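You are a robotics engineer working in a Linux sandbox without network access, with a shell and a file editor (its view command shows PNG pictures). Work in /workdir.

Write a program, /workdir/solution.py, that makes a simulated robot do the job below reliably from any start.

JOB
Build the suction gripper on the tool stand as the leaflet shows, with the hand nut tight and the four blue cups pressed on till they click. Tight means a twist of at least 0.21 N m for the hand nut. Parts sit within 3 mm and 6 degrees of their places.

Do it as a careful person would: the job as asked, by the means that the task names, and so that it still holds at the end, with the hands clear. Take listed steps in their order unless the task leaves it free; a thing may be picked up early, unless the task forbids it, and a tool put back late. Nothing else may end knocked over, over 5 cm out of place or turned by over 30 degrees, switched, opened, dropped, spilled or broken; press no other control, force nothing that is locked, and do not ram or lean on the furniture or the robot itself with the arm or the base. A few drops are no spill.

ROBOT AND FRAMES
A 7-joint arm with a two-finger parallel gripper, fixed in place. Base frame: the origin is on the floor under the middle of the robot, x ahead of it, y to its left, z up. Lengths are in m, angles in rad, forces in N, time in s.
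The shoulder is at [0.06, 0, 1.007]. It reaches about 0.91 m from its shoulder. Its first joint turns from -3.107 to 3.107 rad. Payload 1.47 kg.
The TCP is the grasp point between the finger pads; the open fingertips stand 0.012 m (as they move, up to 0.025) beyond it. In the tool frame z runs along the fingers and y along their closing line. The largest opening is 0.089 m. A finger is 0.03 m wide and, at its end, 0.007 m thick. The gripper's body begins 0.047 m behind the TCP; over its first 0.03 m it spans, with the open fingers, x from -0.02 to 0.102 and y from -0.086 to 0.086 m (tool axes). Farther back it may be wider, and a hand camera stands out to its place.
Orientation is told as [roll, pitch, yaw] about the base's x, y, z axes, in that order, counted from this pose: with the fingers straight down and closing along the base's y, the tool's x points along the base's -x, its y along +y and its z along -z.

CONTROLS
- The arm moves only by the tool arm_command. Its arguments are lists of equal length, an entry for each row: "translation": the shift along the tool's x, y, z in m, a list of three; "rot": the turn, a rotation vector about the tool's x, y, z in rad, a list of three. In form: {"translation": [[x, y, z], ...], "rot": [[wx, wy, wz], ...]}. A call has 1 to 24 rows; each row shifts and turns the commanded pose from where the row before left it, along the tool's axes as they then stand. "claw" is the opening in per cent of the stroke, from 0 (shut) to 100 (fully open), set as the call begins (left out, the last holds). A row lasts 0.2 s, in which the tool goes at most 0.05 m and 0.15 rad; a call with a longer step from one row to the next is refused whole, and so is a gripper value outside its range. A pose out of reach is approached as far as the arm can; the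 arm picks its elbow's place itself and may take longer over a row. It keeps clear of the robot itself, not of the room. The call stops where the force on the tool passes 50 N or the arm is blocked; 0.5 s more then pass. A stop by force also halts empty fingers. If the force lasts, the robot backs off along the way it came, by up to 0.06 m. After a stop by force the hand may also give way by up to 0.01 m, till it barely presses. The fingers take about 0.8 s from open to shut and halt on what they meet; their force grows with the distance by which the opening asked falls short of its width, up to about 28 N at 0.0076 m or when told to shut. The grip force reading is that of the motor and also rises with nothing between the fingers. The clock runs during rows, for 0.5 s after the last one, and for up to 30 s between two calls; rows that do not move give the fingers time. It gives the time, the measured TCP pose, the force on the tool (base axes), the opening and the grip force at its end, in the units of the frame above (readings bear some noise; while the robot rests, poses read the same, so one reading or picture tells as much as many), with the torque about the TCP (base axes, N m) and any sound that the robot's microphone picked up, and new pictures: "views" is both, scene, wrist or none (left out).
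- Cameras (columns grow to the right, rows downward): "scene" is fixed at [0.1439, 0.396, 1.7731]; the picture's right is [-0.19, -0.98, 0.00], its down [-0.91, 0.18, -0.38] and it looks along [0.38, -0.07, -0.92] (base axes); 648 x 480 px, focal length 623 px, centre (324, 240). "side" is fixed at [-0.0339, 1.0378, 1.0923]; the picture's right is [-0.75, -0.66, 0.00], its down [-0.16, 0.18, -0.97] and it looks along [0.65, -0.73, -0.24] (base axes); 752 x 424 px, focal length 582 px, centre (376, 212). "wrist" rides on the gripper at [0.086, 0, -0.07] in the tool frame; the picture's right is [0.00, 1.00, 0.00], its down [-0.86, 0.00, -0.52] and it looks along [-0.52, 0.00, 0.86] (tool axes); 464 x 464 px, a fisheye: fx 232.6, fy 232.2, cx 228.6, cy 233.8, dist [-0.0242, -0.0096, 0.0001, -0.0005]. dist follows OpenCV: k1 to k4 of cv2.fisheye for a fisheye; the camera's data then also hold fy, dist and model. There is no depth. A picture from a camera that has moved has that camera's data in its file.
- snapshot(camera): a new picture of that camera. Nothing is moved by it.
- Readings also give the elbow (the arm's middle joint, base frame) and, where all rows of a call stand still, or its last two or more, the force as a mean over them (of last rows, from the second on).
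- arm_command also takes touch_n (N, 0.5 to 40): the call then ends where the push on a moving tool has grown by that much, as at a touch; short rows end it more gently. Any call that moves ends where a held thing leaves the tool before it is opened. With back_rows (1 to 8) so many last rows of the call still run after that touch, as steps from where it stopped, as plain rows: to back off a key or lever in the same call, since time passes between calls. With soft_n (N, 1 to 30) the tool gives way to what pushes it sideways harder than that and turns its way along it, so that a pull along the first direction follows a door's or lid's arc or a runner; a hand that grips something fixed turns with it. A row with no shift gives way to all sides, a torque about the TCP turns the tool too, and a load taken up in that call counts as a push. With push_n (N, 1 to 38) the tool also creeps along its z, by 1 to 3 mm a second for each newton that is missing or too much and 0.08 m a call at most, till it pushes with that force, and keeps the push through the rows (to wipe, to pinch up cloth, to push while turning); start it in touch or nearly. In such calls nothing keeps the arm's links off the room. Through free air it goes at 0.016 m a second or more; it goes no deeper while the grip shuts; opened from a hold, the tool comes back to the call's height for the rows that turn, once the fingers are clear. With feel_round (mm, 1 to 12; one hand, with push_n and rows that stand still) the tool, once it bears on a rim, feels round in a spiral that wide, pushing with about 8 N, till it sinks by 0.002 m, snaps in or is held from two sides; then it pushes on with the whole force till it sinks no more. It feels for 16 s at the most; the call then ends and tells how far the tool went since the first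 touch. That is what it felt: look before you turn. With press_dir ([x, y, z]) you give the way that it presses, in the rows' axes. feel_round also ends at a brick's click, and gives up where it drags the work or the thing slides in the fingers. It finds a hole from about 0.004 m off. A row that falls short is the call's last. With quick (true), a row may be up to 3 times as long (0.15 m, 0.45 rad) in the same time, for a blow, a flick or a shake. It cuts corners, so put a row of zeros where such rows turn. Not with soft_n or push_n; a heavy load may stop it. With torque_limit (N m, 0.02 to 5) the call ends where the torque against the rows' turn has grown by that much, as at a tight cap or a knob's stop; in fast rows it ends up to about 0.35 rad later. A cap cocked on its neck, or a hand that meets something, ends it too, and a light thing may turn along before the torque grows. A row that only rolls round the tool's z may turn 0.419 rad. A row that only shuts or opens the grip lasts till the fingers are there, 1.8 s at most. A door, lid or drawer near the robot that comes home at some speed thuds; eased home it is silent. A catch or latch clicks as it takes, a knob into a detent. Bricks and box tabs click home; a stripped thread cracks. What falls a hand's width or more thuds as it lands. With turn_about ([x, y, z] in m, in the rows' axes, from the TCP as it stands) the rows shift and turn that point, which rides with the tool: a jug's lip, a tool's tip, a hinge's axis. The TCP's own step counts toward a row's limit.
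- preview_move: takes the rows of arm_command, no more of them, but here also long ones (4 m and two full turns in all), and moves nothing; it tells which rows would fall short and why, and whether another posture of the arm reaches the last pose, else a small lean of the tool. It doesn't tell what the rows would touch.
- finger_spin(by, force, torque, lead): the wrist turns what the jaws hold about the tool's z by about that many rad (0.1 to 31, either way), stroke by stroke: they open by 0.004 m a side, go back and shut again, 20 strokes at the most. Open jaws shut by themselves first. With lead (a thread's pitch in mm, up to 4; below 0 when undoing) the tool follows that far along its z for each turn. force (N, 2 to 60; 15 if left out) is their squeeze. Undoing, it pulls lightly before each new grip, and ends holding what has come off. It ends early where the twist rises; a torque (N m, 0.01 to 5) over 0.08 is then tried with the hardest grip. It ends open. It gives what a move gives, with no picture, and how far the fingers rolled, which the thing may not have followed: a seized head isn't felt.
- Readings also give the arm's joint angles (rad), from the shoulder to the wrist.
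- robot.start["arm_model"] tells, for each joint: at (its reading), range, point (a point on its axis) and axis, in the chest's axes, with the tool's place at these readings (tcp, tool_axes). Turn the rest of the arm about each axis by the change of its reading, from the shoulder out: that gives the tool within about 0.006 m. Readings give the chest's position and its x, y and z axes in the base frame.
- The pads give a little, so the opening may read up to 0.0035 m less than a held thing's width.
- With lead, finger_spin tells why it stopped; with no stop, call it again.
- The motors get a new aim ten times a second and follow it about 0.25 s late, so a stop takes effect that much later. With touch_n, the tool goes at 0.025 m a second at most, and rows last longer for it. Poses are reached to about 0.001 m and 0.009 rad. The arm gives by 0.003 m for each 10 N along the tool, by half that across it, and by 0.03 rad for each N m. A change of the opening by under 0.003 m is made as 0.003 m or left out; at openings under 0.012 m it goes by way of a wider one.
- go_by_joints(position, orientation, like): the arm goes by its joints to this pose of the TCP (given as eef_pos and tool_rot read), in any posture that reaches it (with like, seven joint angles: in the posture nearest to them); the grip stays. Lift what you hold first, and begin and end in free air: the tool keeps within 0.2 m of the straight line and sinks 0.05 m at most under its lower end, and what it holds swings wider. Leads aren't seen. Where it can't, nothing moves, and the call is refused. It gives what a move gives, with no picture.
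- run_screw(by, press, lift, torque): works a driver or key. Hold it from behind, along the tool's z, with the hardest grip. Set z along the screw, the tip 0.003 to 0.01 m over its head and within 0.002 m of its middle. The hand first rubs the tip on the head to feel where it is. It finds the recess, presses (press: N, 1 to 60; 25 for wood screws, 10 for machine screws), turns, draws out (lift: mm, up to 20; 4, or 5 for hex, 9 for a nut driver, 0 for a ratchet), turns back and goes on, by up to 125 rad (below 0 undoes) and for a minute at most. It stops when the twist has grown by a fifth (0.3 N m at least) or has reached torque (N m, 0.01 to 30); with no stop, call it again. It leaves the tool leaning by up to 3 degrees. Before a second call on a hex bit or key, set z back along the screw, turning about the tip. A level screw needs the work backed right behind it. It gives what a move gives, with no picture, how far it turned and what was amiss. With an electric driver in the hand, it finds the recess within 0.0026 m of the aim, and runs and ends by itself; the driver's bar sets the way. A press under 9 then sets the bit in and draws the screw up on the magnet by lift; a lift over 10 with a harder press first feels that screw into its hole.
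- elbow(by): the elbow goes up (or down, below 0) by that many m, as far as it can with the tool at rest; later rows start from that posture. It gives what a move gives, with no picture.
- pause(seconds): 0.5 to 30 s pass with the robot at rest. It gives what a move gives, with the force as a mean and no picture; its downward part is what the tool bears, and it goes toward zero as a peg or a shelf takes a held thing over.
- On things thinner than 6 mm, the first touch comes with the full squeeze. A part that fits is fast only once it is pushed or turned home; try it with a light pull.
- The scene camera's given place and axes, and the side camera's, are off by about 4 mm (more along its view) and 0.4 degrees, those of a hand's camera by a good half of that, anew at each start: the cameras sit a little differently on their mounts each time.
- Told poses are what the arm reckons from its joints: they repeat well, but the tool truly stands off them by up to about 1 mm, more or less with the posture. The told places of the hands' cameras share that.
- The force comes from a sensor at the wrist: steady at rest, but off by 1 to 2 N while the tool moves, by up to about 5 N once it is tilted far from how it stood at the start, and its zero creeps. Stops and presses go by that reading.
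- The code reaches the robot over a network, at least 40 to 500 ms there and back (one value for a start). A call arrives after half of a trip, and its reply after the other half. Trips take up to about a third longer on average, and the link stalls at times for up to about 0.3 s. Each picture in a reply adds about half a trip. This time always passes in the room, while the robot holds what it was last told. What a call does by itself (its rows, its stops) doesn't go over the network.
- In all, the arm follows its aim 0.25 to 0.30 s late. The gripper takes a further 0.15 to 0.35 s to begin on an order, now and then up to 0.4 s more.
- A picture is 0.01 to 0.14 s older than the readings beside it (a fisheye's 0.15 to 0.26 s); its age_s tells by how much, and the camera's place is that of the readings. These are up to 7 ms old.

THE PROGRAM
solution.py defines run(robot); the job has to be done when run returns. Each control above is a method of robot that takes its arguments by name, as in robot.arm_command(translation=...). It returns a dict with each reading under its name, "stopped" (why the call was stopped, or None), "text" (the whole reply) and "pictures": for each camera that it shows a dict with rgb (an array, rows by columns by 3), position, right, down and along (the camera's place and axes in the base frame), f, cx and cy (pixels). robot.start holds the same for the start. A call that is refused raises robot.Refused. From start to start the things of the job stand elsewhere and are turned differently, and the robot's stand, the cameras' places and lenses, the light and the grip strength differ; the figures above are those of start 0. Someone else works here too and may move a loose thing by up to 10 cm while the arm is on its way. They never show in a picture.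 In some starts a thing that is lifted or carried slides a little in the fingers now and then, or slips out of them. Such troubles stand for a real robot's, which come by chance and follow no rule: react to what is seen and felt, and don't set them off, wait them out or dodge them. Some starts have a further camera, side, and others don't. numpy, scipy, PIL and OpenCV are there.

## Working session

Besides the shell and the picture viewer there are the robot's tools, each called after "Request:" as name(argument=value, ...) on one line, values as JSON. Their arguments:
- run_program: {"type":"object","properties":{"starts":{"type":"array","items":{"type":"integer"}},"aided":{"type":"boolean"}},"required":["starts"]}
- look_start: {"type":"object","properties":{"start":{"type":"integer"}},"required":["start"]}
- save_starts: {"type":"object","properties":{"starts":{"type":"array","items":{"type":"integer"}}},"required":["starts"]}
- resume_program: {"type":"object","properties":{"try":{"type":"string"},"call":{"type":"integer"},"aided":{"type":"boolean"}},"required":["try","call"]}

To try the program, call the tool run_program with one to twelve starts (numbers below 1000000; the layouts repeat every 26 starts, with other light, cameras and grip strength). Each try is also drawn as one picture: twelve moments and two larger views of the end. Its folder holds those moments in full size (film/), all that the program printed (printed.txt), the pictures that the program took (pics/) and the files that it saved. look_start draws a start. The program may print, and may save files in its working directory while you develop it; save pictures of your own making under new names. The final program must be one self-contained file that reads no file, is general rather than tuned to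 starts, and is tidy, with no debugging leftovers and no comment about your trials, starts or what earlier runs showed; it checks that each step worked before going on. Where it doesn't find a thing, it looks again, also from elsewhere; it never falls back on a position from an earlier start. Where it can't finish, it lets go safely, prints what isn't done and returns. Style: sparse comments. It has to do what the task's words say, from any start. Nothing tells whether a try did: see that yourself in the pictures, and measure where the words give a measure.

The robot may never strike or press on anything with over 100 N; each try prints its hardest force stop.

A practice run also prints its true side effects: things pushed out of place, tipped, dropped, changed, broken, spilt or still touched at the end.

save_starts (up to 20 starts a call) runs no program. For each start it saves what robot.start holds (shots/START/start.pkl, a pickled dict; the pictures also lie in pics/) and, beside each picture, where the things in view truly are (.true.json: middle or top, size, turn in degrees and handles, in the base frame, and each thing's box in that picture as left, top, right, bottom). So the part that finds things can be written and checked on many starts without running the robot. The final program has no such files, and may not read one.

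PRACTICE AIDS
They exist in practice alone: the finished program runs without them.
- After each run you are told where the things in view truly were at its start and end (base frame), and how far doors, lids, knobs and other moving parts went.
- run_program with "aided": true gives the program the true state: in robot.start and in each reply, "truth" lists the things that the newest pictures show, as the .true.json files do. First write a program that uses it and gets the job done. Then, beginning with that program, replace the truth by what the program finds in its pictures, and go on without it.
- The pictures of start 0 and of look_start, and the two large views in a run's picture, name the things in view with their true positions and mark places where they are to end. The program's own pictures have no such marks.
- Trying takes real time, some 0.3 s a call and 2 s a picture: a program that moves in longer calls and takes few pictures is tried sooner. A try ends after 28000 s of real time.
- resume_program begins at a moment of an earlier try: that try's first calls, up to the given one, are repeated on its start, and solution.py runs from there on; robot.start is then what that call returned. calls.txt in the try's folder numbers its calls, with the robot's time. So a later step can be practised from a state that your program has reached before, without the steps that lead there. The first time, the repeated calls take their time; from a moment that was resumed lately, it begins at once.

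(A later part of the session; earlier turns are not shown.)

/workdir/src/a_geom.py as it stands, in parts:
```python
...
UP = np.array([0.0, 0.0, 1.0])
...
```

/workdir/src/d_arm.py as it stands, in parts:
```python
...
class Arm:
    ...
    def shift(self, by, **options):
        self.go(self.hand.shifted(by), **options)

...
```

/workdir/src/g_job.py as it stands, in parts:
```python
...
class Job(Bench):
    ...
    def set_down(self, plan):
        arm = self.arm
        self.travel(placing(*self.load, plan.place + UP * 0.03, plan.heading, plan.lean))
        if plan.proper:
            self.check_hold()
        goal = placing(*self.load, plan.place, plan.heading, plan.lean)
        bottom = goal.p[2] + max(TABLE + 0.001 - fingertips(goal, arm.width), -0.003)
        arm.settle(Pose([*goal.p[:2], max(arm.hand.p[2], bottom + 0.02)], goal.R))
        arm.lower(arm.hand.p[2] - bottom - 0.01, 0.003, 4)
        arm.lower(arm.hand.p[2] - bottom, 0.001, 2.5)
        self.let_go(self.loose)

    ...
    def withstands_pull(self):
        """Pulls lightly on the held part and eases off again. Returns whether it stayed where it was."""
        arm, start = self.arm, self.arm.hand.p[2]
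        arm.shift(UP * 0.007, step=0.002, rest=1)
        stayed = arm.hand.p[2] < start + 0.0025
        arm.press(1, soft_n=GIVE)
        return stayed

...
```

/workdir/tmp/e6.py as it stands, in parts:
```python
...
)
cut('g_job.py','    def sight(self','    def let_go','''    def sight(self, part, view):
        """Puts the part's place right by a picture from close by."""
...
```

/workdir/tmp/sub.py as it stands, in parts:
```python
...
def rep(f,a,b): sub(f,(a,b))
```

```bash
cd /workdir && cat src/a_geom.py src/b_shapes.py src/dbg.py
```

```text
"""Builds the suction gripper: manifold, four stems, retainer, hand nut, four cups."""
import contextlib
import functools

import cv2
import numpy as np
from scipy.spatial.transform import Rotation

MM = 1e-3
UP = np.array([0.0, 0.0, 1.0])
QUARTER = np.pi / 2


def turn(vector):
    return Rotation.from_rotvec(vector).as_matrix()


def turn_vector(R):
    return Rotation.from_matrix(R).as_rotvec()


def yawed(angle):
    return turn(UP * angle)


def wrap(angle, period=2 * np.pi):
    return (angle + period / 2) % period - period / 2


def length(v):
    return np.linalg.norm(v, axis=-1)


def unit(v):
    return v / (length(v)[..., None] + 1e-12)


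def flat(angle):
    return np.array([np.cos(angle), np.sin(angle), 0.0])


def turn_between(a, b):
    axis = np.cross(a, b)
    return turn(unit(axis) * np.arctan2(length(axis), a @ b))


class Pose:
    def __init__(self, p=(0, 0, 0), R=None):
        self.p = np.array(p, float)
        self.R = np.eye(3) if R is None else np.array(R, float)

    def __mul__(self, other):
        return Pose(self(other.p), self.R @ other.R)

    def __call__(self, points):
        return np.asarray(points) @ self.R.T + self.p

    def inv(self):
        return Pose(-self.p @ self.R, self.R.T)

    def local(self, points):
        return (points - self.p) @ self.R

    def shifted(self, by):
        return Pose(self.p + by, self.R)

    def turned(self, R, about):
        return Pose(about + R @ (self.p - about), R @ self.R)

    @property
    def axis(self):
        return self.R[:, 2]

    @property
    def yaw(self):
        return np.arctan2(self.R[1, 0], self.R[0, 0])

    @property
    def lean(self):
        return np.arccos(np.clip(self.R[2, 2], -1, 1))

# ---------------------------------------------------------------- shapes (tables in mm, origin at the bottom centre)
# A shape has edges (rows of a point and its tangent), convex pieces for its silhouette and a cloud for clearance.

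def ring(r, z, centre=(0, 0), step=1.6, start=0.0, span=2 * np.pi):
    n = max(3, int(min(r * span / step, 80)))
    a = start + (np.arange(n) + 0.5) * span / n
    points = np.column_stack([centre[0] + r * np.cos(a), centre[1] + r * np.sin(a), np.full(n, z)])
    return np.hstack([points * MM, np.column_stack([-np.sin(a), np.cos(a), np.zeros(n)])])


def line(a, b, step=2.5):
    a, b = np.array(a, float), np.array(b, float)
    n = max(2, int(length(b - a) / step))
    points = a + (b - a) * (np.arange(n)[:, None] + 0.5) / n
    return np.hstack([points * MM, np.tile(unit(b - a), (n, 1))])


def fourfold(edges):
    turns = [yawed(k * QUARTER).T for k in range(4)]
    return np.vstack([np.hstack([edges[:, :3] @ R, edges[:, 3:] @ R]) for R in turns])


def lattice(*axes):
    return np.stack(np.meshgrid(*axes, indexing="ij"), -1).reshape(-1, len(axes))


class Round:
    """A turned part. outer and bore list (radius, height)."""

    def __init__(self, name, colour, outer, rings, bore=((-1, 0), (-1, 100)), extra=(), walls=None):
        self.name, self.colour = name, colour
        self.outer, self.bore = np.array(outer, float), np.array(bore, float)
        self.radius, self.height = self.outer.max(0) * MM
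        self.middle, self.size = UP * self.height / 2, np.hypot(self.radius, self.height / 2)
        self.fixed = np.vstack([ring(r, z) for r, z in rings] + list(extra))
        bands = [(a, b) for a, b in zip(outer, outer[1:]) if b[1] - a[1] > 1]
        self.walls = walls or [(a, b) for a, b in bands if b[1] - a[1] > 3]
        self.pieces = np.array([np.vstack([ring(r, z, step=r * 0.39)[:, :3] for r, z in band]) for band in bands])
        profile = np.vstack([np.linspace(a, b, int(length(b - a) / 4.5) + 1, endpoint=False)
                             for a, b in zip(self.outer, self.outer[1:])] + [self.outer[-1]])
        self.cloud = np.vstack([ring(r, z, step=4) for r, z in profile] + list(extra))[:, :3]

    def distance(self, points):
        r, z = np.hypot(points[:, 0], points[:, 1]), points[:, 2]
        return np.maximum(r - np.interp(z / MM, *self.outer.T[::-1]) * MM, np.maximum(-z, z - self.height))

    def inside(self, points, margin=0.3):
        r, z = np.hypot(points[..., 0], points[..., 1]) / MM, points[..., 2] / MM
        return ((r < np.interp(z, *self.outer.T[::-1]) - margin) & (r > np.interp(z, *self.bore.T[::-1]) + margin)
                & (z > margin) & (z < self.height / MM - margin))

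    def edges(self, eye):
        rows = [self.fixed]
        away, bearing = np.hypot(eye[0], eye[1]) / MM + 1e-9, np.arctan2(eye[1], eye[0])
        for (r0, z0), (r1, z1) in self.walls:
            grazing = (r0 + (r1 - r0) * (eye[2] / MM - z0) / (z1 - z0)) / away
            if abs(grazing) < 0.95:
                for side in (-1, 1):
                    out = flat(bearing + side * np.arccos(grazing))
                    rows.append(line(out * r0 + UP * z0, out * r1 + UP * z1, 1.6))
        return np.vstack(rows)


class Cross:
    """A four-armed plate with a hole near the end of each arm."""

    def __init__(self, name, colour, height, hole, centre_edges):
        self.name, self.colour, self.hole = name, colour, hole
        self.radius, self.height = 64 * MM, height * MM
        self.middle, self.size = UP * self.height / 2, np.hypot(self.radius, self.height / 2)
        rims = [np.vstack([line((22, 13, z), (57, 13, z)), line((22, -13, z), (57, -13, z)),
                           line((63, -7, z), (63, 7, z)), line((20.5, 14, z), (14, 20.5, z)),
                           ring(6, z, (57, 7), 2.5, 0, QUARTER), ring(6, z, (57, -7), 2.5, -QUARTER, QUARTER)])
                for z in (height, 0)]
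        self.fixed = np.vstack([fourfold(np.vstack([*rims, ring(hole, height, (50, 0), 2)])), centre_edges])
        bar = lattice([-62, 0, 62], [-13, 13], [0, height]) * MM
        self.pieces = np.array([bar, bar[:, [1, 0, 2]]])
        bar = lattice(np.arange(-63, 64, 4.5), np.arange(-13, 14, 6.5), [0, height]) * MM
        self.cloud = np.vstack([bar, bar[:, [1, 0, 2]]])
        self.distance = Boxes(name, colour, [(-63, 63, -13, 13, 0, height), (-13, 13, -63, 63, 0, height)]).distance

    def inside(self, points, margin=0.3):
        xy, z = np.abs(points[..., :2]) / MM, points[..., 2] / MM
        along, across = xy.max(-1), xy.min(-1)
        arm = np.hypot(np.maximum(along - 57, 0), np.maximum(across - 7, 0)) < 6 - margin
        solid = (arm | (along + across < 34.5 - margin)) & (np.hypot(along - 50, across) > self.hole + margin)
        return solid & (np.hypot(along, across) > 6 + margin) & (z > margin) & (z < self.height / MM - margin)

    def edges(self, eye):
        return self.fixed


class Boxes:
    """A union of boxes, each given as x, y and z ranges."""

    def __init__(self, name, colour, boxes, spacing=None):
        self.name, self.colour = name, colour
        spans = np.array(boxes, float).reshape(-1, 3, 2) * MM
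        self.centres, self.halves = spans.mean(2), np.ptp(spans, axis=2) / 2
        self.middle = (spans[:, :, 0].min(0) + spans[:, :, 1].max(0)) / 2
        self.radius = self.size = length(spans[:, :, 1].max(0) - self.middle)
        self.pieces = self.centres[:, None] + self.halves[:, None] * lattice(*[[-1, 0, 1]] * 3)
        if spacing:
            self.cloud = np.vstack([lattice(*[np.linspace(*s, int(np.ptp(s) / MM / spacing) + 2) for s in box[:2]],
                                            box[2, 1:]) for box in spans])

    def distance(self, points):
        gaps = np.abs(points[..., None, :] - self.centres) - self.halves
        return (length(np.maximum(gaps, 0)) + np.minimum(gaps.max(-1), 0)).min(-1)

    def inside(self, points, margin=0.3):
        return self.distance(points) < -margin * MM


class Squeezed:
    """A soft part, narrowed along its y by the jaws."""

    def __init__(self, shape, ratio):
        self.shape, self.scale = shape, np.array([1, ratio, 1])
        self.name, self.middle, self.size = shape.name, shape.middle, shape.size

    def inside(self, points, margin=0.3):
        return self.shape.inside(points / self.scale, margin)

    def edges(self, eye):
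        edges = self.shape.edges(eye / self.scale)
        return np.hstack([edges[:, :3] * self.scale, unit(edges[:, 3:] * self.scale)])


class Group:
    """Things that move as one. Its own frame is the base frame."""
    name = "group"

    def __init__(self, things):
        self.things = things
        cloud = np.vstack([thing.cloud for thing in things])
        self.middle = (cloud.min(0) + cloud.max(0)) / 2
        self.size = length(cloud - self.middle).max()

    def inside(self, points, margin=0.3):
        return np.any([shape.inside(pose.local(points), margin) for shape, pose in self.things], axis=0)

    def edges(self, eye):
        parts = [(shape.edges(pose.local(eye)), pose) for shape, pose in self.things]
        return np.vstack([np.hstack([pose(edges[:, :3]), edges[:, 3:] @ pose.R.T]) for edges, pose in parts])


class Thing:
    """A shape at a pose."""

    def __init__(self, shape, pose):
        self.shape, self.pose = shape, pose

    def __iter__(self):
        return iter((self.shape, self.pose))

    @property
    def middle(self):
        return self.pose(self.shape.middle)

    @property
    def cloud(self):
        return self.pose(self.shape.cloud)


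class Leaflet:
    """A sheet that leans back on a prop. Its origin is the middle of its lower edge, x points away from the reader."""
    name, colour = "leaflet", "any"

    def __init__(self):
        self.blue = self.on_sheet([(19, 116), (68, 121), (28, 90), (79, 94), (149, 107), (149, 33), (114, 69),
                                   (184, 69), (-16, 132), (-72, 99), (-38, 102), (-65, 80), (-31, 84)])
        self.red = self.on_sheet([(149, 87), (149, 52), (131, 69), (167, 69), (48, 68), (-152, 65), (147, 218)])
        self.blank = self.on_sheet([(120, 100), (180, 100), (120, 35), (180, 35), (-100, 70), (-5, 60), (45, 125)])
        strips = [self.on_sheet(lattice([u, u + 42], np.linspace(0, 297, 8))) for u in range(-210, 210, 42)]
        self.pieces = np.array(strips)
        prop = lattice(np.arange(12, 200, 12), [-210, 210], np.arange(0, 265, 12))
        self.cloud = np.vstack([self.on_sheet(lattice(np.arange(-210, 211, 12), np.arange(0, 301, 12))),
                                prop[prop[:, 2] < 1.97 * prop[:, 0]] * MM])

    @staticmethod
    def on_sheet(spots):
        return np.array(spots) @ np.array([[0, -1, 0], [np.sin(0.47), 0, np.cos(0.47)]]) * MM


def tip_reach(width):
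    """How far the fingertips stand beyond the TCP at this opening."""
    return np.sqrt(0.055 ** 2 - (width / 2 - 0.0089) ** 2) - 0.030


@functools.lru_cache(maxsize=None)
def hand_shape(width):
    w, tip = width / 2 / MM, tip_reach(width) / MM
    boxes = [(-45, 45, -58, 58, -290, -80), (20, 104, -22, 22, -115, -50), (-21, 21, -56, 56, -80, -46),
             (-18, 18, -w - 47, w + 47, -90, tip - 61)]
    for side in (-1, 1):
        for half, thick, lo, hi in ((15.5, 7, 19, 0), (16, 12, 42, 18), (18, 17, 56, 41), (18, 29, 66, 51)):
            boxes.append((-half, half, *sorted((side * w, side * (w + thick))), tip - lo, tip - hi))
    return Boxes("hand", "dark", boxes)


STEM = Round("stem", "brass",
             [(4.75, 0), (4.75, 14), (9.35, 14.01), (9.35, 17.8), (5.78, 17.81), (5.78, 50.3), (3.95, 50.31),
              (3.95, 57.2), (3, 58.6)],
             [(4.45, 0.3), (9.35, 14), (9.5, 17.8), (5.65, 50.3), (3.5, 57.8), (1.6, 58.6)])
CUP = Round("cup", "blue", [(8.65, 0), (8.65, 10.5), (13.8, 14.4), (10.5, 19.5), (14.8, 27)],
            [(8.55, 0), (13.8, 14.4), (14.8, 27), (1.9, 19.5)], bore=[(1.9, 0), (1.9, 19.5), (14.8, 27.1)])
NUT = Round("nut", "dark", [(9.2, 0), (9.2, 5.5), (15.1, 5.51), (15.1, 19)],
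            [(9.2, 0), (4.9, 0), (15.1, 5.5), (14.5, 19), (4.9, 19)], bore=[(4.9, 0), (4.9, 19)])
MANIFOLD = Cross("manifold", "grey", 19.8, 5.7, fourfold(line((9.75, -9, 19.8), (9.75, 9, 19.8), 2)))
RETAINER = Cross("retainer", "red", 4.6, 6.9, ring(5.9, 4.6, step=2))
STAND = Round("stand", "dark",
              [(50, 0), (50, 6.2), (31.7, 6.21), (31.7, 15.5), (20, 15.51), (20, 26.5), (22.5, 28.5), (22.5, 31.5),
               (19.6, 34.5), (9.5, 34.51), (9.5, 52.5), (4.95, 52.51), (4.95, 76.5), (4.2, 77.3)],
              [(49.8, 1), (50.15, 6.2), (31.75, 15.5), (4.2, 77)], walls=[((4.95, 55), (4.95, 74))],
              extra=[fourfold(ring(5.6, 9.5, (29.1, 29.1), 2.5))])
TRAY = Boxes("tray", "grey", [(-87, 87, -104, 104, 0, 5), (51, 87, -104, 104, 0, 19)], spacing=6)
PEGS = [(2, -82.5), (2, -27.5), (2, 27.5), (2, 82.5), (-61, 57.5)]
TRAY_FITTINGS = Boxes("pegs and shaded wall", "dark",
                      [(x - 3, x + 3, y - 3, y + 3, 5, 11) for x, y in PEGS] + [(50, 51, -104, 104, 5, 19)], spacing=4)
POST = Boxes("post", "grey", [(-30, 30, -30, 30, 0, 4), (-19, 19, -19, 19, 0, 16), (-4, 4, -4, 4, 0, 22)], spacing=5)
LEAFLET = Leaflet()

TABLE = 0.74
SEAT, POST_TOP = 35 * MM, 16 * MM
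SPIGOT, COLLAR, SOCKET, HOLE_CIRCLE = 14.6 * MM, 4.0 * MM, 7.2 * MM, 50 * MM



import pickle,builtins,time,sys,traceback
_log=open('log.txt','w')
def log(*a): builtins.print(*a,file=_log,flush=True)
np.set_printoptions(precision=1,suppress=True,linewidth=200)
G={}
def ps(q): return f'{(q.p-UP*TABLE*(q.p[2]>.5))*1e3} y{np.degrees(q.yaw):.1f} a{np.degrees(q.axis[:2])}' if q else 'None'
class Tap:
    def __init__(s,r): s.r=r; s.last=r.start; s.calls=0; s.truth=None
    def __getattr__(s,k):
        v=getattr(s.r,k)
        if k in('start','Refused'): return v
        def f(**kw):
            o=v(**kw)
            if k!='preview_move': s.calls+=1
            if 'eef_pos' in o:
                s.last=o
                extra={a:b for a,b in o.items() if a in('heard','fingers rolled','the tool went since the first touch')}
                opts=' '.join(f'{a}={b:.3g}' for a,b in kw.items() if a not in('translation','rot','press_dir','position','orientation','like'))
                log(f'  {"+" if extra or o["stopped"] or "touch_n" in kw or "push_n" in kw else "."}{s.calls} {k[:3]} n{len(kw.get("rot",[]))} {opts or ""} p{(np.array(o["eef_pos"])-UP*TABLE)*1e3} F{o["contact_force"]} T{o["torque"][2]} w{o["width"]*1e3:.1f} g{o["grip_force"]:.0f} j{o["joint angles"][2]:.1f}',extra or '',('STOP '+o['stopped'][:140]) if o['stopped'] else '')
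            for cam,pic in o.get('pictures',{}).items():
                s.truth=o.get('truth')
                pickle.dump(dict(pic=pic,cam=cam,truth=o.get('truth'),last={a:b for a,b in s.last.items() if a not in('pictures','truth')}),open(f'v{s.calls:03d}.pkl','wb'))
            return o
        return f
def tru(shape,pose):
    ts=[t for t in (G['tap'].truth or []) if shape.name in t['name']]
    if not ts: return ''
    t=min(ts,key=lambda t:length(t['centre']-pose(shape.middle)))
    return f"| err {(pose(shape.middle)-t['centre'])*1e3} tilt {t['tilt']}"+(f" yaw {t['yaw']}" if isinstance(shape,Cross) else '')
_fit=fit
def fit(views,shape,prior,*a,**k):
    pose,share=_fit(views,shape,prior,*a,**k)
    if sys._getframe(1).f_code.co_name not in('fit_held','xx'): log(f'  fit@{G["tap"].calls} {sys._getframe(1).f_code.co_name} {shape.name} {ps(pose)} d{(pose(shape.middle)-prior(shape.middle))*1e3} s{share:.2f}',tru(shape,pose))
    return pose,share
_held=fit_held
def fit_held(view,shape,held,others):
    r=_held(view,shape,held,others)
    log(f'  held@{G["tap"].calls} {shape.name}',r and f'{ps(view.hand*r)} d{(r.p-held.p)*1e3} {tru(shape,view.hand*r)}'); return r
_spot=spot
def spot(views,shape,*a,**k):
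    r=_spot(views,shape,*a,**k); log('  spot',shape.name,[f'{s:.2f} {ps(p)}' for s,p in r]); return r
_left=has_left
def has_left(views,thing,others):
    r=_left(views,thing,others)
    if r: log('  LEFT',thing.shape.name,ps(thing.pose),tru(*thing))
    return r
_plan=plan_move
def plan_move(part,*a,**k):
    t=time.time(); p=_plan(part,*a,**k)
    log('  plan',part.shape.name,f'{time.time()-t:.1f}s',p and f'cost {p.cost:.2f} swivel {swivel(p.grasp):.2f} tilt {np.arcsin(p.grasp.R[2,0]):.2f} -> {(p.place-UP*TABLE)*1e3} swivel {wrap(p.heading-bearing(p.place)):.2f} lean {p.lean:.2f}')
    return p
_fetch=plan_fetch
def plan_fetch(part,*a,**k):
    t=time.time(); p=_fetch(part,*a,**k)
    log('  FETCH',part.shape.name,f'{time.time()-t:.1f}s',p and f'cost {p.cost:.2f} swivel {swivel(p.grasp):.2f} tilt {np.arcsin(p.grasp.R[2,0]):.2f} w {p.width} -> {(p.place-UP*TABLE)*1e3} lean {p.lean:.2f}')
    return p
def _wrap(cls,name):
    f=getattr(cls,name)
    def g(self,*a,**k):
        log(f'[{G["tap"].calls}] {name}',*[x.name if hasattr(x,'name') else f'{x.shape.name} {ps(x.pose)}' if isinstance(x,Thing) else '' for x in a],f't={G["tap"].last["time"]}')
        try: return f(self,*a,**k)
        except Hitch as e:
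            if not hasattr(e,'seen'): log('HITCH',e); e.seen=1
            raise
        finally:
            if name in('step',): pickle.dump(dict(trim=self.arm.trim,tone=self.arm.tone,tight=self.tight,**{n:[(t.shape.name,t.pose.p,t.pose.R) for t in getattr(self,n)] for n in('fixtures','built','loose')}),open(f's{G["tap"].calls:03d}.pkl','wb'))
    setattr(cls,name,g)
for n in 'get_bearings examine inspect grasp finish set_down move_aside mount screw_down tighten recover step overview'.split(): _wrap(Job,n)
_run=run
def run(robot):
    G['tap']=Tap(robot); t=time.time()
    try: _run(G['tap'])
    except Exception: log(traceback.format_exc()); raise
    log('END',G['tap'].calls,'calls',round(time.time()-t),'s')
MOST_HITCHES=6
def restore(path):
    st=pickle.load(open(path,'rb')); init=Job.__init__
    SH={s.name:s for s in(STEM,CUP,NUT,MANIFOLD,RETAINER,STAND,TRAY,TRAY_FITTINGS,POST,LEAFLET)}
    def f(self,robot):
        init(self,robot); self.arm.trim,self.arm.tone,self.tight=st['trim'],st['tone'],st['tight']
        for n in('fixtures','built','loose'): setattr(self,n,[Thing(SH[a],Pose(p,R)) for a,p,R in st[n]])
        self.stand=of_shape(self.fixtures,STAND)[0]
        for g in st['views']:
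            r=g['last']; self.overviews.append(View(g['pic'],Pose(r['eef_pos'],Rotation.from_euler('xyz',r['tool_rot']).as_matrix()@FINGERS_DOWN),r['width'],self.arm.trim,self.arm.tone))
    Job.__init__=f
```

```bash
cd /workdir/tmp && python3 - <<'E'
from sub import *
rep('g_job.py','''        arm, start = self.arm, self.arm.hand.p[2]
        arm.shift(UP * 0.007, step=0.002, rest=1)
        stayed = arm.hand.p[2] < start + 0.0025
''','''        arm = self.arm
        loose_at, pull = arm.hand.p[2] + 0.0025, min(arm.force[2], 0) - 4
        for _ in range(5):
            if arm.force[2] > pull and arm.hand.p[2] < loose_at:
                arm.shift(UP * 0.002, step=0.002, rest=1)
        stayed = arm.hand.p[2] < loose_at
''')
E
cat sub.py; cd ..; sed -n 262,278p src/g_job.py; cat ov.sh; cat tmp/odd.py
```

```text
def sub(f,*pairs):
    f='/workdir/src/'+f; s=open(f).read()
    for a,b in pairs:
        assert a in s,(f,a)
        s=s.replace(a,b)
    open(f,'w').write(s)
def cut(f,a,b,new):
    f='/workdir/src/'+f; s=open(f).read(); i=s.index(a); j=s.index(b,i) if b else len(s)
    open(f,'w').write(s[:i]+new+s[j:])

def rep(f,a,b): sub(f,(a,b))
        if abs(askew) > 0.04:
            self.arm.move(self.arm.hand.turned(yawed(-askew), self.stand.pose.p), swing=0.015, touch_n=6)

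    def withstands_pull(self):
        """Pulls lightly on the held part and eases off again. Returns whether it stayed where it was."""
        arm = self.arm
        loose_at, pull = arm.hand.p[2] + 0.0025, min(arm.force[2], 0) - 4
        for _ in range(5):
            if arm.force[2] > pull and arm.hand.p[2] < loose_at:
                arm.shift(UP * 0.002, step=0.002, rest=1)
        stayed = arm.hand.p[2] < loose_at
        arm.press(1, soft_n=GIVE)
        return stayed

    def click_on(self):
        """Pushes the held cup ever harder onto its stem. Returns whether it is fast."""
        arm = self.arm
#!/bin/sh
for d in /workdir/runs/$1*; do echo "== $(basename $d) $(tail -n1 $d/log.txt)"; grep '^\[\|^HITCH\|LEFT' $d/log.txt | grep -v 'step\|inspect\|grasp\|examine\|set_down\|bearings\|screw_down' | awk '{if($1=="HITCH")printf "!%s | ",substr($0,7); else if($1=="LEFT") printf "LEFT %s ",$2; else printf "%s%s%s ",$1,($2=="mount"?"m":$2),($2=="move_aside"?":"$3:"")}'; echo; done
import re,glob,sys
import numpy as np
for f in sorted(sum([glob.glob(f'/workdir/runs/{r}*/log.txt') for r in sys.argv[1:]],[])):
    L=open(f).read().split('\n'); out=[];cur='';ph='';touch=0;big=[]
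    for l in L+['[']:
        if l.startswith('['):
            if cur and not re.fullmatch(r'5 (8f |20fS 1 |8 11 14S 1 |8 11 14 17S 1 |8 11 14 17 20S 1 )',cur): out.append(cur)
            if touch>7 and 'mount' in ph: out.append(f'{ph} touches {touch}')
            cur='';touch=0;ph=' '.join(l.split()[:2])
        if 'push_n' in l:
            cur+=re.search(r'push_n=(\d+)',l).group(1)+('f' if 'feel' in l else '')+('S' if 'snap' in l else '')+' '
        touch+='touch_n' in l
        m=re.search(r'^  [.+](\d+) .* F\[(.*?)\]',l)
        if m and 'push_n' not in l and 'tighten' not in ph:
            F=np.linalg.norm(np.array(m.group(2).split(','),float))
            if F>8: big.append(f'{m.group(1)}:{F:.0f}N({ph.split()[-1]})')
        if 'STOP' in l and not re.search('changed by as much|left the tool|sank|twist|snap',l): out.append(l[l.index('STOP'):][:90])
    if out or big: print(f[14:26],' | '.join(out),' '.join(big))
```

```bash
cd /workdir && cat src/c_vision.py
```

```text
# ---------------------------------------------------------------- pictures

def ramp(values, low, high):
    return np.clip((values - low) / (high - low), 0, 1)


def paint(canvas, outlines, value):
    for outline in outlines:
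        hull = cv2.convexHull(np.rint(np.clip(outline, -2000, 2000) * 16).astype(np.int32))
        cv2.fillConvexPoly(canvas, hull, value, cv2.LINE_8, 4)


def grown(mask, by):
    return cv2.dilate(mask, cv2.getStructuringElement(cv2.MORPH_ELLIPSE, (2 * by + 1, 2 * by + 1)))


class View:
    """A picture of the hand's camera. trim holds the corrections of the camera's place, turn and centre."""

    def __init__(self, picture, hand, width, trim, tone=None):
        self.rgb = picture["rgb"].astype(np.float32)
        self.focal = np.array([picture["f"], picture["fy"]])
        self.told_centre = np.array([picture["cx"], picture["cy"]])
        self.dist = picture["dist"]
        u, _, v = np.linalg.svd(np.column_stack([picture["right"], picture["down"], picture["along"]]))
        self.told = Pose(picture["position"], u @ v)
        self.hand, self.width = hand, width
        self.retrim(trim)
        self.grid = lattice(*map(np.arange, self.rgb.shape[:2]))[:, ::-1].reshape(*self.rgb.shape[:2], 2)
        fingers = np.zeros(self.rgb.shape[:2], np.uint8)
        paint(fingers, self.pixels(hand(hand_shape(width).pieces[2:])), 1)
        body = self.grid[..., 1] > self.pixels(hand([0.021, 0.056, -0.046]))[1] - 12
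        self.clear = self.in_frame(self.grid) & (grown(fingers, 3) == 0) & ~body
        self.sort_colours(tone)

    def retrim(self, trim):
        self.camera = self.told * Pose(trim[:3], turn(trim[3:6]))
        self.centre = self.told_centre + trim[6:]

    def sort_colours(self, tone):
        """Rates each pixel for each colour against the table's tone, which is sought from the one given."""
        red, green, blue = np.moveaxis(np.log(cv2.GaussianBlur(self.rgb, (0, 0), 0.6) + 6), -1, 0)
        hues = np.dstack([red - green, blue - green])
        smooth = cv2.GaussianBlur(hues, (0, 0), 1.3)
        samples = smooth[self.clear][::7]
        self.tone = np.median(samples, axis=0) if tone is None else tone
        for span in (0.1, 0.06, 0.05):
            near = samples[length(samples - self.tone) < span]
            self.tone = np.median(near, axis=0) if len(near) > 300 else self.tone
        bare = (length(smooth - self.tone) < 0.06) & self.clear
        level = np.median(green[bare]) if bare.any() else np.median(green)
        bare &= np.abs(green - level) < 0.5
        blurred = [cv2.blur(cv2.blur(np.float32(a), (61, 61)), (61, 61)) for a in (bare * (green - level), bare)]
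        light = green - level - blurred[0] / (blurred[1] + 0.02)
        warm, cold = np.moveaxis(hues - self.tone, -1, 0)
        neutral = ramp(cold - warm, 0.7, 0.45) * ramp(warm, 0.45, 0.25) * ramp(cold, -0.4, -0.2)
        self.colours = {"blue": ramp(cold - warm, 0.45, 0.85), "red": ramp(warm + 0.5 * np.minimum(cold, 0), 0.3, 0.7),
                        "brass": ramp(-cold, 0.2, 0.55) * ramp(warm, 0.9, 0.65),
                        "dark": ramp(-light, 0.5, 0.9) * neutral,
                        "grey": ramp((smooth - self.tone) @ [-0.5, 1], 0.03, 0.11) * ramp(light, -1.3, -0.9) * neutral,
                        "bare": bare}
        self.colours = {name: np.float32(rating) for name, rating in self.colours.items()}

    def bend(self, angle):
        return 1 + np.polyval([*self.dist[::-1], 0], angle ** 2)

    def pixels(self, points):
        q = self.camera.local(points)
        r = np.hypot(q[..., 0], q[..., 1]) + 1e-12
        angle = np.minimum(np.arctan2(r, q[..., 2]), 1.5)
        return q[..., :2] * (angle * self.bend(angle) / r)[..., None] * self.focal + self.centre

    def onto(self, pixels, height):
        """Where the rays of these pixels come down to that height."""
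        offsets = (pixels - self.centre) / self.focal
        angle = bent = length(offsets) + 1e-9
        for _ in range(5):
            angle = bent / self.bend(angle)
        rays = np.concatenate([offsets * (np.sin(angle) / bent)[..., None], np.cos(angle)[..., None]], -1)
        rays = rays @ self.camera.R.T
        return self.camera.p + rays * ((height - self.camera.p[2]) / np.minimum(rays[..., 2], -0.05))[..., None]

    def in_frame(self, pixels):
        size = np.array(self.rgb.shape[1::-1])
        return ((pixels > 3) & (pixels < size - 4)).all(-1) & (length(pixels - self.centre) < 1.03 * self.focal[0])

    def sample(self, pixels, image, how=cv2.INTER_LINEAR):
        spots = pixels.reshape(-1, 2).astype(np.float32)
        padded = np.resize(spots, (len(spots) // 512 + 1, 512, 2))
        values = cv2.remap(np.float32(image), padded, None, how)
        return values.reshape((-1,) + image.shape[2:])[:len(spots)].reshape(pixels.shape[:-1] + image.shape[2:])

    def uncovered(self, things):
        """The pixels that neither the hand nor one of the things covers."""
        covered = np.zeros(self.clear.shape, np.uint8)
        for shape, pose in things:
            paint(covered, self.pixels(pose(shape.pieces)), 1)
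        return self.clear & (grown(covered, 2) == 0)

    def usable(self, known, colour):
        """The pixels in which no known thing could be taken for one of that colour."""
        alike = ("any", colour, "dark" if colour == "grey" else colour)
        return self.uncovered([(shape, pose) for shape, pose in known if shape.colour in alike])

    def blobs(self, colour, usable):
        """The middle and the area of each patch of a colour."""
        patches = np.uint8((self.colours[colour] > 0.55) & usable)
        _, _, stats, middles = cv2.connectedComponentsWithStats(patches)
        return middles[1:], stats[1:, cv2.CC_STAT_AREA]

    def overlap(self, shape, pose, shifts, usable):
        """At each shift of the pose: how well the colour fills just the silhouette, and how much of that shows."""
        middle = pose(shape.middle)
        spots, at = self.pixels(middle + shifts), self.pixels(middle)
        if not self.in_frame(at):
            return np.zeros(len(shifts)), np.zeros(len(shifts))
        fineness = self.focal[0] / length(middle - self.camera.p) * MM
        zoom = np.clip(35 * MM / shape.radius, 0.25, 1.2) / fineness
        outlines = (self.pixels(pose(shape.pieces)) - at) * zoom
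        half = np.ceil(np.abs(outlines).max((0, 1))).astype(int) + 5
        stencil = np.zeros(2 * half[::-1] + 1, np.uint8)
        paint(stencil, outlines + half, 1)
        rim = grown(stencil, 4) - stencil
        if shape is STAND:  # only its base is dark
            paint(stencil, outlines[1:] + half, 0)
        if shape is MANIFOLD:  # its sides mirror the table
            stencil[:] = 0
            paint(stencil, outlines[:, 1::2] + half, 1)
        reach = np.ceil(np.abs(spots - at).max(0) * zoom).astype(int) + 1
        warp = np.column_stack([np.eye(2) * zoom, half + reach - at * zoom])

        def within(mask, image):
            patch = cv2.warpAffine(np.float32(image), warp, tuple(map(int, 2 * (half + reach) + 1)))
            return self.sample((spots - at) * zoom + reach, cv2.matchTemplate(patch, np.float32(mask), cv2.TM_CCORR))

        colour = usable * self.colours[shape.colour]
        filled, shown = within(stencil, colour), within(stencil, usable)
        if shape is NUT:  # its hub is brass
            hub = np.zeros_like(stencil)
            paint(hub, outlines[:1] + half, 1)
            filled += within(hub, usable * self.colours["brass"])
        score = filled / (shown + 0.02 * stencil.sum()) - within(rim, colour) / (within(rim, usable) + 0.02 * rim.sum())
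        return score, shown / stencil.sum() * min(fineness, 1.0) ** 2

    def hidden(self, points, solids):
        """Which of the points lie behind one of the (shape, pose) pairs."""
        rays = unit(self.camera.p - points)
        ranges = length(self.camera.p - points)
        hit = np.zeros(len(points), bool)
        for shape, pose in solids:
            size = shape.size
            offsets = pose(shape.middle) - points
            nearest = (offsets * rays).sum(1)
            close = ~hit & (length(offsets - rays * nearest[:, None]) < size) & (nearest > -size)
            if not close.any():
                continue
            first = np.maximum(nearest[close] - size, 0.8 * MM)
            last = np.minimum(nearest + size, ranges - 0.035)[close]
            steps = first[:, None] + (last - first)[:, None] * np.linspace(0, 1, 70) ** 1.5
            samples = points[close, None] + rays[close, None] * steps[..., None]
            margin = -0.8 if shape.name == "hand" else 0.3
            hit[close] = shape.inside(pose.local(samples), margin).any(1) & (last > first)
        return hit

    def outline(self, shape, pose, others=()):
        """The shape's edges that this picture shows."""
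        edges = shape.edges(pose.local(self.camera.p))
        edges = edges[self.in_frame(self.pixels(pose(edges[:, :3])))]
        return edges[~self.hidden(pose(edges[:, :3]), [(shape, pose), (hand_shape(self.width), self.hand), *others])]

    def measure(self, edges, pose, reach):
        """For each model edge: its point, the image normal, pixels per metre across it, the miss and a weight."""
        points = pose(edges[:, :3])
        pixels = self.pixels(points)
        slopes = np.stack([self.pixels(points + d * 1e-4) - pixels for d in np.eye(3)], -1) / 1e-4
        along = unit(np.einsum("nij,nj->ni", slopes, edges[:, 3:] @ pose.R.T))
        normal = along[:, ::-1] * [1, -1]
        steps = np.arange(-reach - 1.5, reach + 1.51, 0.25)
        lines = pixels[:, None] + steps[:, None] * normal[:, None]
        profile = sum(self.sample(lines + k * along[:, None], self.rgb, cv2.INTER_CUBIC) for k in (-0.8, 0, 0.8)) / 3
        contrast = length(profile[:, 6:] - profile[:, :-6]) * np.sqrt(140 / (profile[:, 3:-3].mean(2) + 40))
        before, peak, after, steps = contrast[:, :-2], contrast[:, 1:-1], contrast[:, 2:], steps[4:-4]
        merit = np.where((peak >= before) & (peak > after), peak, 0) ** 0.7 * np.exp(-0.5 * (steps / reach) ** 2)
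        at = np.arange(len(edges)), merit.argmax(1)
        curve = np.minimum(before[at] - 2 * peak[at] + after[at], -1e-6)
        miss = np.clip(steps[at[1]] + 0.125 * (before[at] - after[at]) / curve, -reach - 1, reach + 1)
        weight = ramp(peak[at], 12, 52) * (merit[at] > 0)
        return points, normal, np.einsum("ni,nij->nj", normal, slopes), miss, weight


# ---------------------------------------------------------------- finding things

def on_floor(shape, turns):
    """The shape's poses on a floor at height 0, with its middle over the origin."""
    return [Pose(-R @ shape.middle * [1, 1, 0] - UP * (shape.pieces @ R[2]).min(), R) for R in turns]


def resting_poses(shape):
    if shape is STAND:
        turns = [np.eye(3)]
    elif shape is TRAY:
        turns = [yawed(a) for a in np.radians(np.arange(-20, 21, 4))]
    elif isinstance(shape, Cross):
        turns = [yawed(a) for a in np.radians(np.arange(-45, 45, 7.5))]
    else:
        count, leans = {STEM: (30, [96]), CUP: (12, [83]), NUT: (12, [90])}[shape]
        turns = [np.eye(3)] + [turn([np.pi, 0, 0])] * (shape is not STEM)
        turns += [yawed(2 * np.pi * k / count) @ turn([0, np.radians(lean), 0]) for lean in leans for k in range(count)]
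    return on_floor(shape, turns)


def propped_poses(shape, yaw):
    """Poses of a cross, turned by about that yaw, that leans on something."""
    ways = lattice(np.arange(8) * QUARTER / 2, [0.17, 0.33, 0.55], yaw + np.array([-0.1, 0, 0.1]))
    return on_floor(shape, [turn(flat(toward) * lean) @ yawed(spin) for toward, lean, spin in ways])


def match(views, usable, shape, poses, seed, floor, heights):
    """The best score and pose of the shape near the seed; floor gives the usual height at a place."""
    span = 0.3 * shape.radius + 0.02
    offsets = np.linspace(-span, span, 33)
    shifts = lattice(offsets, offsets, heights)
    raised, shifts = shifts[:, 2] != 0, shifts - UP * np.mean(heights)
    seed = np.array([*seed[:2], floor(seed) + np.mean(heights)])
    best = (-1.0, None)
    for pose in poses:
        results = np.array([v.overlap(shape, pose.shifted(seed), shifts, u) for v, u in zip(views, usable)])
        scores, weights = results[:, 0], results[:, 1]
        total = (scores * weights).sum(0) / (weights.sum(0) + 0.03) - 0.06 * raised - 0.04 * (pose.lean > 0.1)
        if total.max() > best[0]:
            best = (total.max(), pose.shifted(seed + shifts[total.argmax()]))
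    return best


def hub_first(views, pose):
    """The nut's pose, turned over if its brass hub is at the other end of the knob. Upright, it hides the hub."""
    def brass(guess):
        seen = max(view.sample(view.pixels(guess(ring(7, 1)[:, :3])), view.colours["brass"]).mean() for view in views)
        return 0.35 if guess.lean < 0.1 else seen

    over = pose.turned(turn(pose.R[:, 1] * np.pi), pose(UP * 0.0122))
    over = over.shifted(UP * (pose(NUT.pieces)[..., 2].min() - over(NUT.pieces)[..., 2].min()))
    return max(pose, over, key=brass)


def spot(views, shape, known, floor, wanted, count=1, heights=(0.0,), least=0.4):
    """Up to count loose things of this shape, best first, at places where wanted(place) holds."""
    found, tried = [], []
    poses = resting_poses(shape)
    cover = cv2.contourArea(cv2.convexHull(np.float32(shape.pieces[..., :2].reshape(-1, 2))))
    for _ in range(2):
        usable = [view.usable(known + [(shape, pose) for _, pose in found], shape.colour) for view in views]
        results = []
        for view, mask in zip(views, usable):
            middles, areas = view.blobs(shape.colour, mask)
            seeds = view.onto(middles, TABLE + np.mean(heights) + min(shape.middle[2], 0.016))
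            sizes = areas * (length(seeds - view.camera.p) / view.focal[0]) ** 2 / cover
            for seed, size in zip(seeds, sizes):
                if 0.1 < size < 12 and wanted(seed) and all(length(seed - other) > 0.01 for other in tried):
                    tried.append(seed)
                    score, pose = match(views, usable, shape, poses, seed, floor, heights)
                    results.append((score, pose))
                    if isinstance(shape, Cross) and 0.25 < score < 0.7:
                        propped = propped_poses(shape, pose.yaw)
                        results.append(match(views, usable, shape, propped, pose.p, floor, heights))
        for score, pose in sorted(results, key=lambda result: -result[0]):
            if score > least and all(length(pose(shape.middle) - other(shape.middle)) > 0.02 for _, other in found):
                found.append((score, hub_first(views, pose) if shape is NUT else pose))
        if len(found) >= count:
            break
    found.sort(key=lambda result: -result[0])
    return found[:count]


def find_leaflet(views):
    """The leaflet's pose, from its blue and red drawings; None if they don't show."""
    layers = [cv2.GaussianBlur(np.dstack([v.colours["blue"], v.colours["red"], np.float32(v.clear)]), (0, 0), 1.5)
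              for v in views]

    def rate(places):
        cos, sin = np.cos(places[:, 2:]), np.sin(places[:, 2:])
        total = 0
        for marks, mix in ((LEAFLET.blue, [1, 0]), (LEAFLET.red, [0, 0.6]), (LEAFLET.blank, [-1, -1])):
            x, y, z = marks.T
            points = np.stack([places[:, :1] + cos * x - sin * y, places[:, 1:2] + sin * x + cos * y,
                               TABLE + z + 0 * cos], -1)
            sums = sum(v.sample(v.pixels(points), layer).sum(1) for v, layer in zip(views, layers))
            total = total + sums[:, :2] @ mix / (sums[:, 2] + 3)
        return total

    places = []
    for view in views:
        middles, areas = view.blobs("blue", view.clear)
        for mark in LEAFLET.blue[4:8]:
            for yaw in np.radians(np.arange(-45, 46, 3)):
                origins = view.onto(middles[areas > 12], TABLE + mark[2]) - yawed(yaw) @ mark
                places.append(origins * [1, 1, 0] + UP * yaw)
    places = np.vstack(places)
    if not len(places):
        return None
    for scale in (1.0, 0.4):
        places = places[rate(places).argmax()] + lattice(*[np.linspace(-1, 1, 7)] * 3) * [0.009, 0.009, 0.05] * scale
    scores = rate(places)
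    x, y, yaw = places[scores.argmax()]
    return Pose([x, y, TABLE], yawed(yaw)) if scores.max() > 0.6 else None


def has_left(views, thing, others):
    """Whether the pictures show that the thing is no longer where it was."""
    solids = [other for other in others if other.shape is not LEAFLET]
    shifts = lattice([-0.002, 0, 0.002], [-0.002, 0, 0.002], [0])
    scores, weights = np.zeros((2, len(shifts)))
    for view in views:
        if view.in_frame(view.pixels(thing.middle)) and view.hidden(thing.cloud[::5] + UP * MM, solids).mean() < 0.3:
            nearer = [other for other in others if other.shape in (STEM, CUP, NUT)
                      and length(other.middle - view.camera.p) < length(thing.middle - view.camera.p)]
            usable = view.usable(others, thing.shape.colour) & view.uncovered(nearer)
            score, weight = view.overlap(*thing, shifts, usable)
            scores, weights = scores + score * weight, weights + weight
    return (weights.max() > 0.25 and (scores / (weights + 0.03)).max() < 0.27
            and fit(views, *thing, [1, 1, 0.01, 0.01, 0.01, 1], reach=3, others=solids)[1] < 0.4)


# ---------------------------------------------------------------- measuring

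def robust_step(rows, miss, weight, scale, stiffness, pull):
    """One weighted least-squares step with outliers played down; stiffness and pull are the prior's."""
    step = np.zeros(rows.shape[1])
    for widen in (2.5, 1.6, 1.2, 1, 1):
        w = weight / (1 + ((miss - rows @ step) / (scale * widen)) ** 2) ** 2 / 0.7 ** 2
        step = np.linalg.solve(rows.T @ (rows * w[:, None]) + stiffness, rows.T @ (w * miss) + stiffness @ pull)
    return step


def fit(views, shape, prior, spread, axes=np.eye(3), start=None, reach=5, others=()):
    """Moves the shape onto its edges in the pictures. spread is the prior's doubt in mm and degrees along axes.

    Returns the pose and the share of its edges that were met.
    """
    pose = start or prior
    spread = np.array(spread, float) * np.repeat([MM, np.pi / 180], 3)
    basis = np.kron(np.eye(2), axes)
    stiffness = basis @ np.diag(spread ** -2) @ basis.T
    for stage, span in enumerate(np.maximum(np.array([1, 0.8, 0.6, 0.4, 0.25, 0, 0]) * reach, 1.3)):
        if stage in (0, 4):
            outlines = [(view, view.outline(shape, pose, others)) for view in views]
        measures = [view.measure(edges, pose, span) for view, edges in outlines if len(edges) >= 12]
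        if not measures:
            return pose, 0.0
        points, _, slopes, miss, weight = map(np.concatenate, zip(*measures))
        middle = pose(shape.middle)
        rows = np.hstack([slopes, np.cross(points - middle, slopes)])
        pull = np.r_[prior(shape.middle) - middle, turn_vector(prior.R @ pose.R.T)]
        step = robust_step(rows, miss, weight, 0.45 * span, stiffness, pull)
        pose = pose.turned(turn(step[3:]), middle).shifted(step[:3])
    return pose, float(np.mean((np.abs(miss - rows @ step) < 0.8) & (weight > 0.1)))


def fit_held(view, shape, held, others):
    """The pose in the hand of a part that may have slid down, or swung round the pads, from held. None if unseen."""
    hand, pose = view.hand, view.hand * held
    across, pads = hand.R[:, 1], hand([0, 0, tip_reach(view.width) - 0.007])
    if shape is CUP:
        shape = Squeezed(CUP, min((view.width - 0.001) / (2 * CUP.radius), 1))
    if isinstance(shape, Cross) or pose.lean > 0.2:
        starts = [pose.turned(turn(across * a), pads) for a in np.radians([0, -9, 9, -18, 18, -30, 30])]
        fits = [fit([view], shape, start, [3, 0.5, 3, 1, 6, 1], hand.R, reach=7, others=others) for start in starts]
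        pose, share = max(fits, key=lambda result: result[1] + 0.05 * (result is fits[0]))
    else:
        def support(guess):
            *_, miss, weight = view.measure(edges, guess, 1.5)
            return (np.sqrt(weight) * np.exp(-(miss / 0.8) ** 2)).sum()

        for _ in range(2):
            edges = view.outline(shape, pose)
            if len(edges) < 12:
                return None
            pose = max((pose.shifted(-UP * slide * MM) for slide in range(-14, 25)), key=support)
        level = yawed(np.arctan2(across[0], -across[1]))
        pose, share = fit([view], shape, pose, [0.15, 0.3, 2, 0.2, 0.3, 0.01], level, reach=2.5, others=others)
    return hand.inv() * pose if share > 0.28 else None


def calibrate(views, stand):
    """Finds the camera's trim and the stand's pose together, from views of the stand and the fingers' symmetry."""
    doubt = np.r_[[20 * MM] * 2, 0.6 * MM, 0.2, [2.5 * MM] * 3, [0.005] * 3, 1.5, 1.5,
                  np.tile([0.35 * MM] * 3 + [0.0007] * 3, len(views))]
    state = np.zeros(len(doubt))

    def equations(view, own, edges, pose, span):
        points, normal, slopes, miss, weight = view.measure(edges, pose, span)
        rows = np.zeros((len(miss), len(state)))
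        if pose is not view.hand:
            rows[:, :3], rows[:, 3] = slopes, np.cross(points - pose.p, slopes)[:, 2]
        rows[:, 4:10] = rows[:, own] = -np.hstack(
            [slopes @ view.camera.R, np.cross(points - view.camera.p, slopes) @ view.camera.R])
        rows[:, 10:12] = normal
        return np.column_stack([rows, miss, weight])

    for span in (6, 5, 4, 3, 2, 1.5, 1.3, 1.3):
        pose = Pose(stand.p + state[:3], yawed(state[3]) @ stand.R)
        blocks = []
        for i, view in enumerate(views):
            own = slice(12 + 6 * i, 18 + 6 * i)
            view.retrim(state[4:12] + np.r_[state[own], 0, 0])
            blocks.append(equations(view, own, view.outline(STAND, pose), pose, span))
            w, tip = view.width / 2 / MM, tip_reach(view.width) / MM
            left, right = [equations(view, own, np.vstack([line((x, side * y, tip - 16), (x, side * y, tip - 2), 1)
                                                           for x, y in ((-15, w), (15, w + 6.3))]),
                                     view.hand, max(span, 3)) for side in (-1, 1)]
            blocks.append(np.column_stack([(left + right)[:, :-1] / 2, 3 * left[:, -1] * right[:, -1]]))
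        table = np.vstack(blocks)
        state += robust_step(table[:, :-2], table[:, -2], table[:, -1], 0.45 * span, np.diag(doubt ** -2), -state)
    return state[4:12], Pose(stand.p + state[:3], yawed(state[3]) @ stand.R)
```

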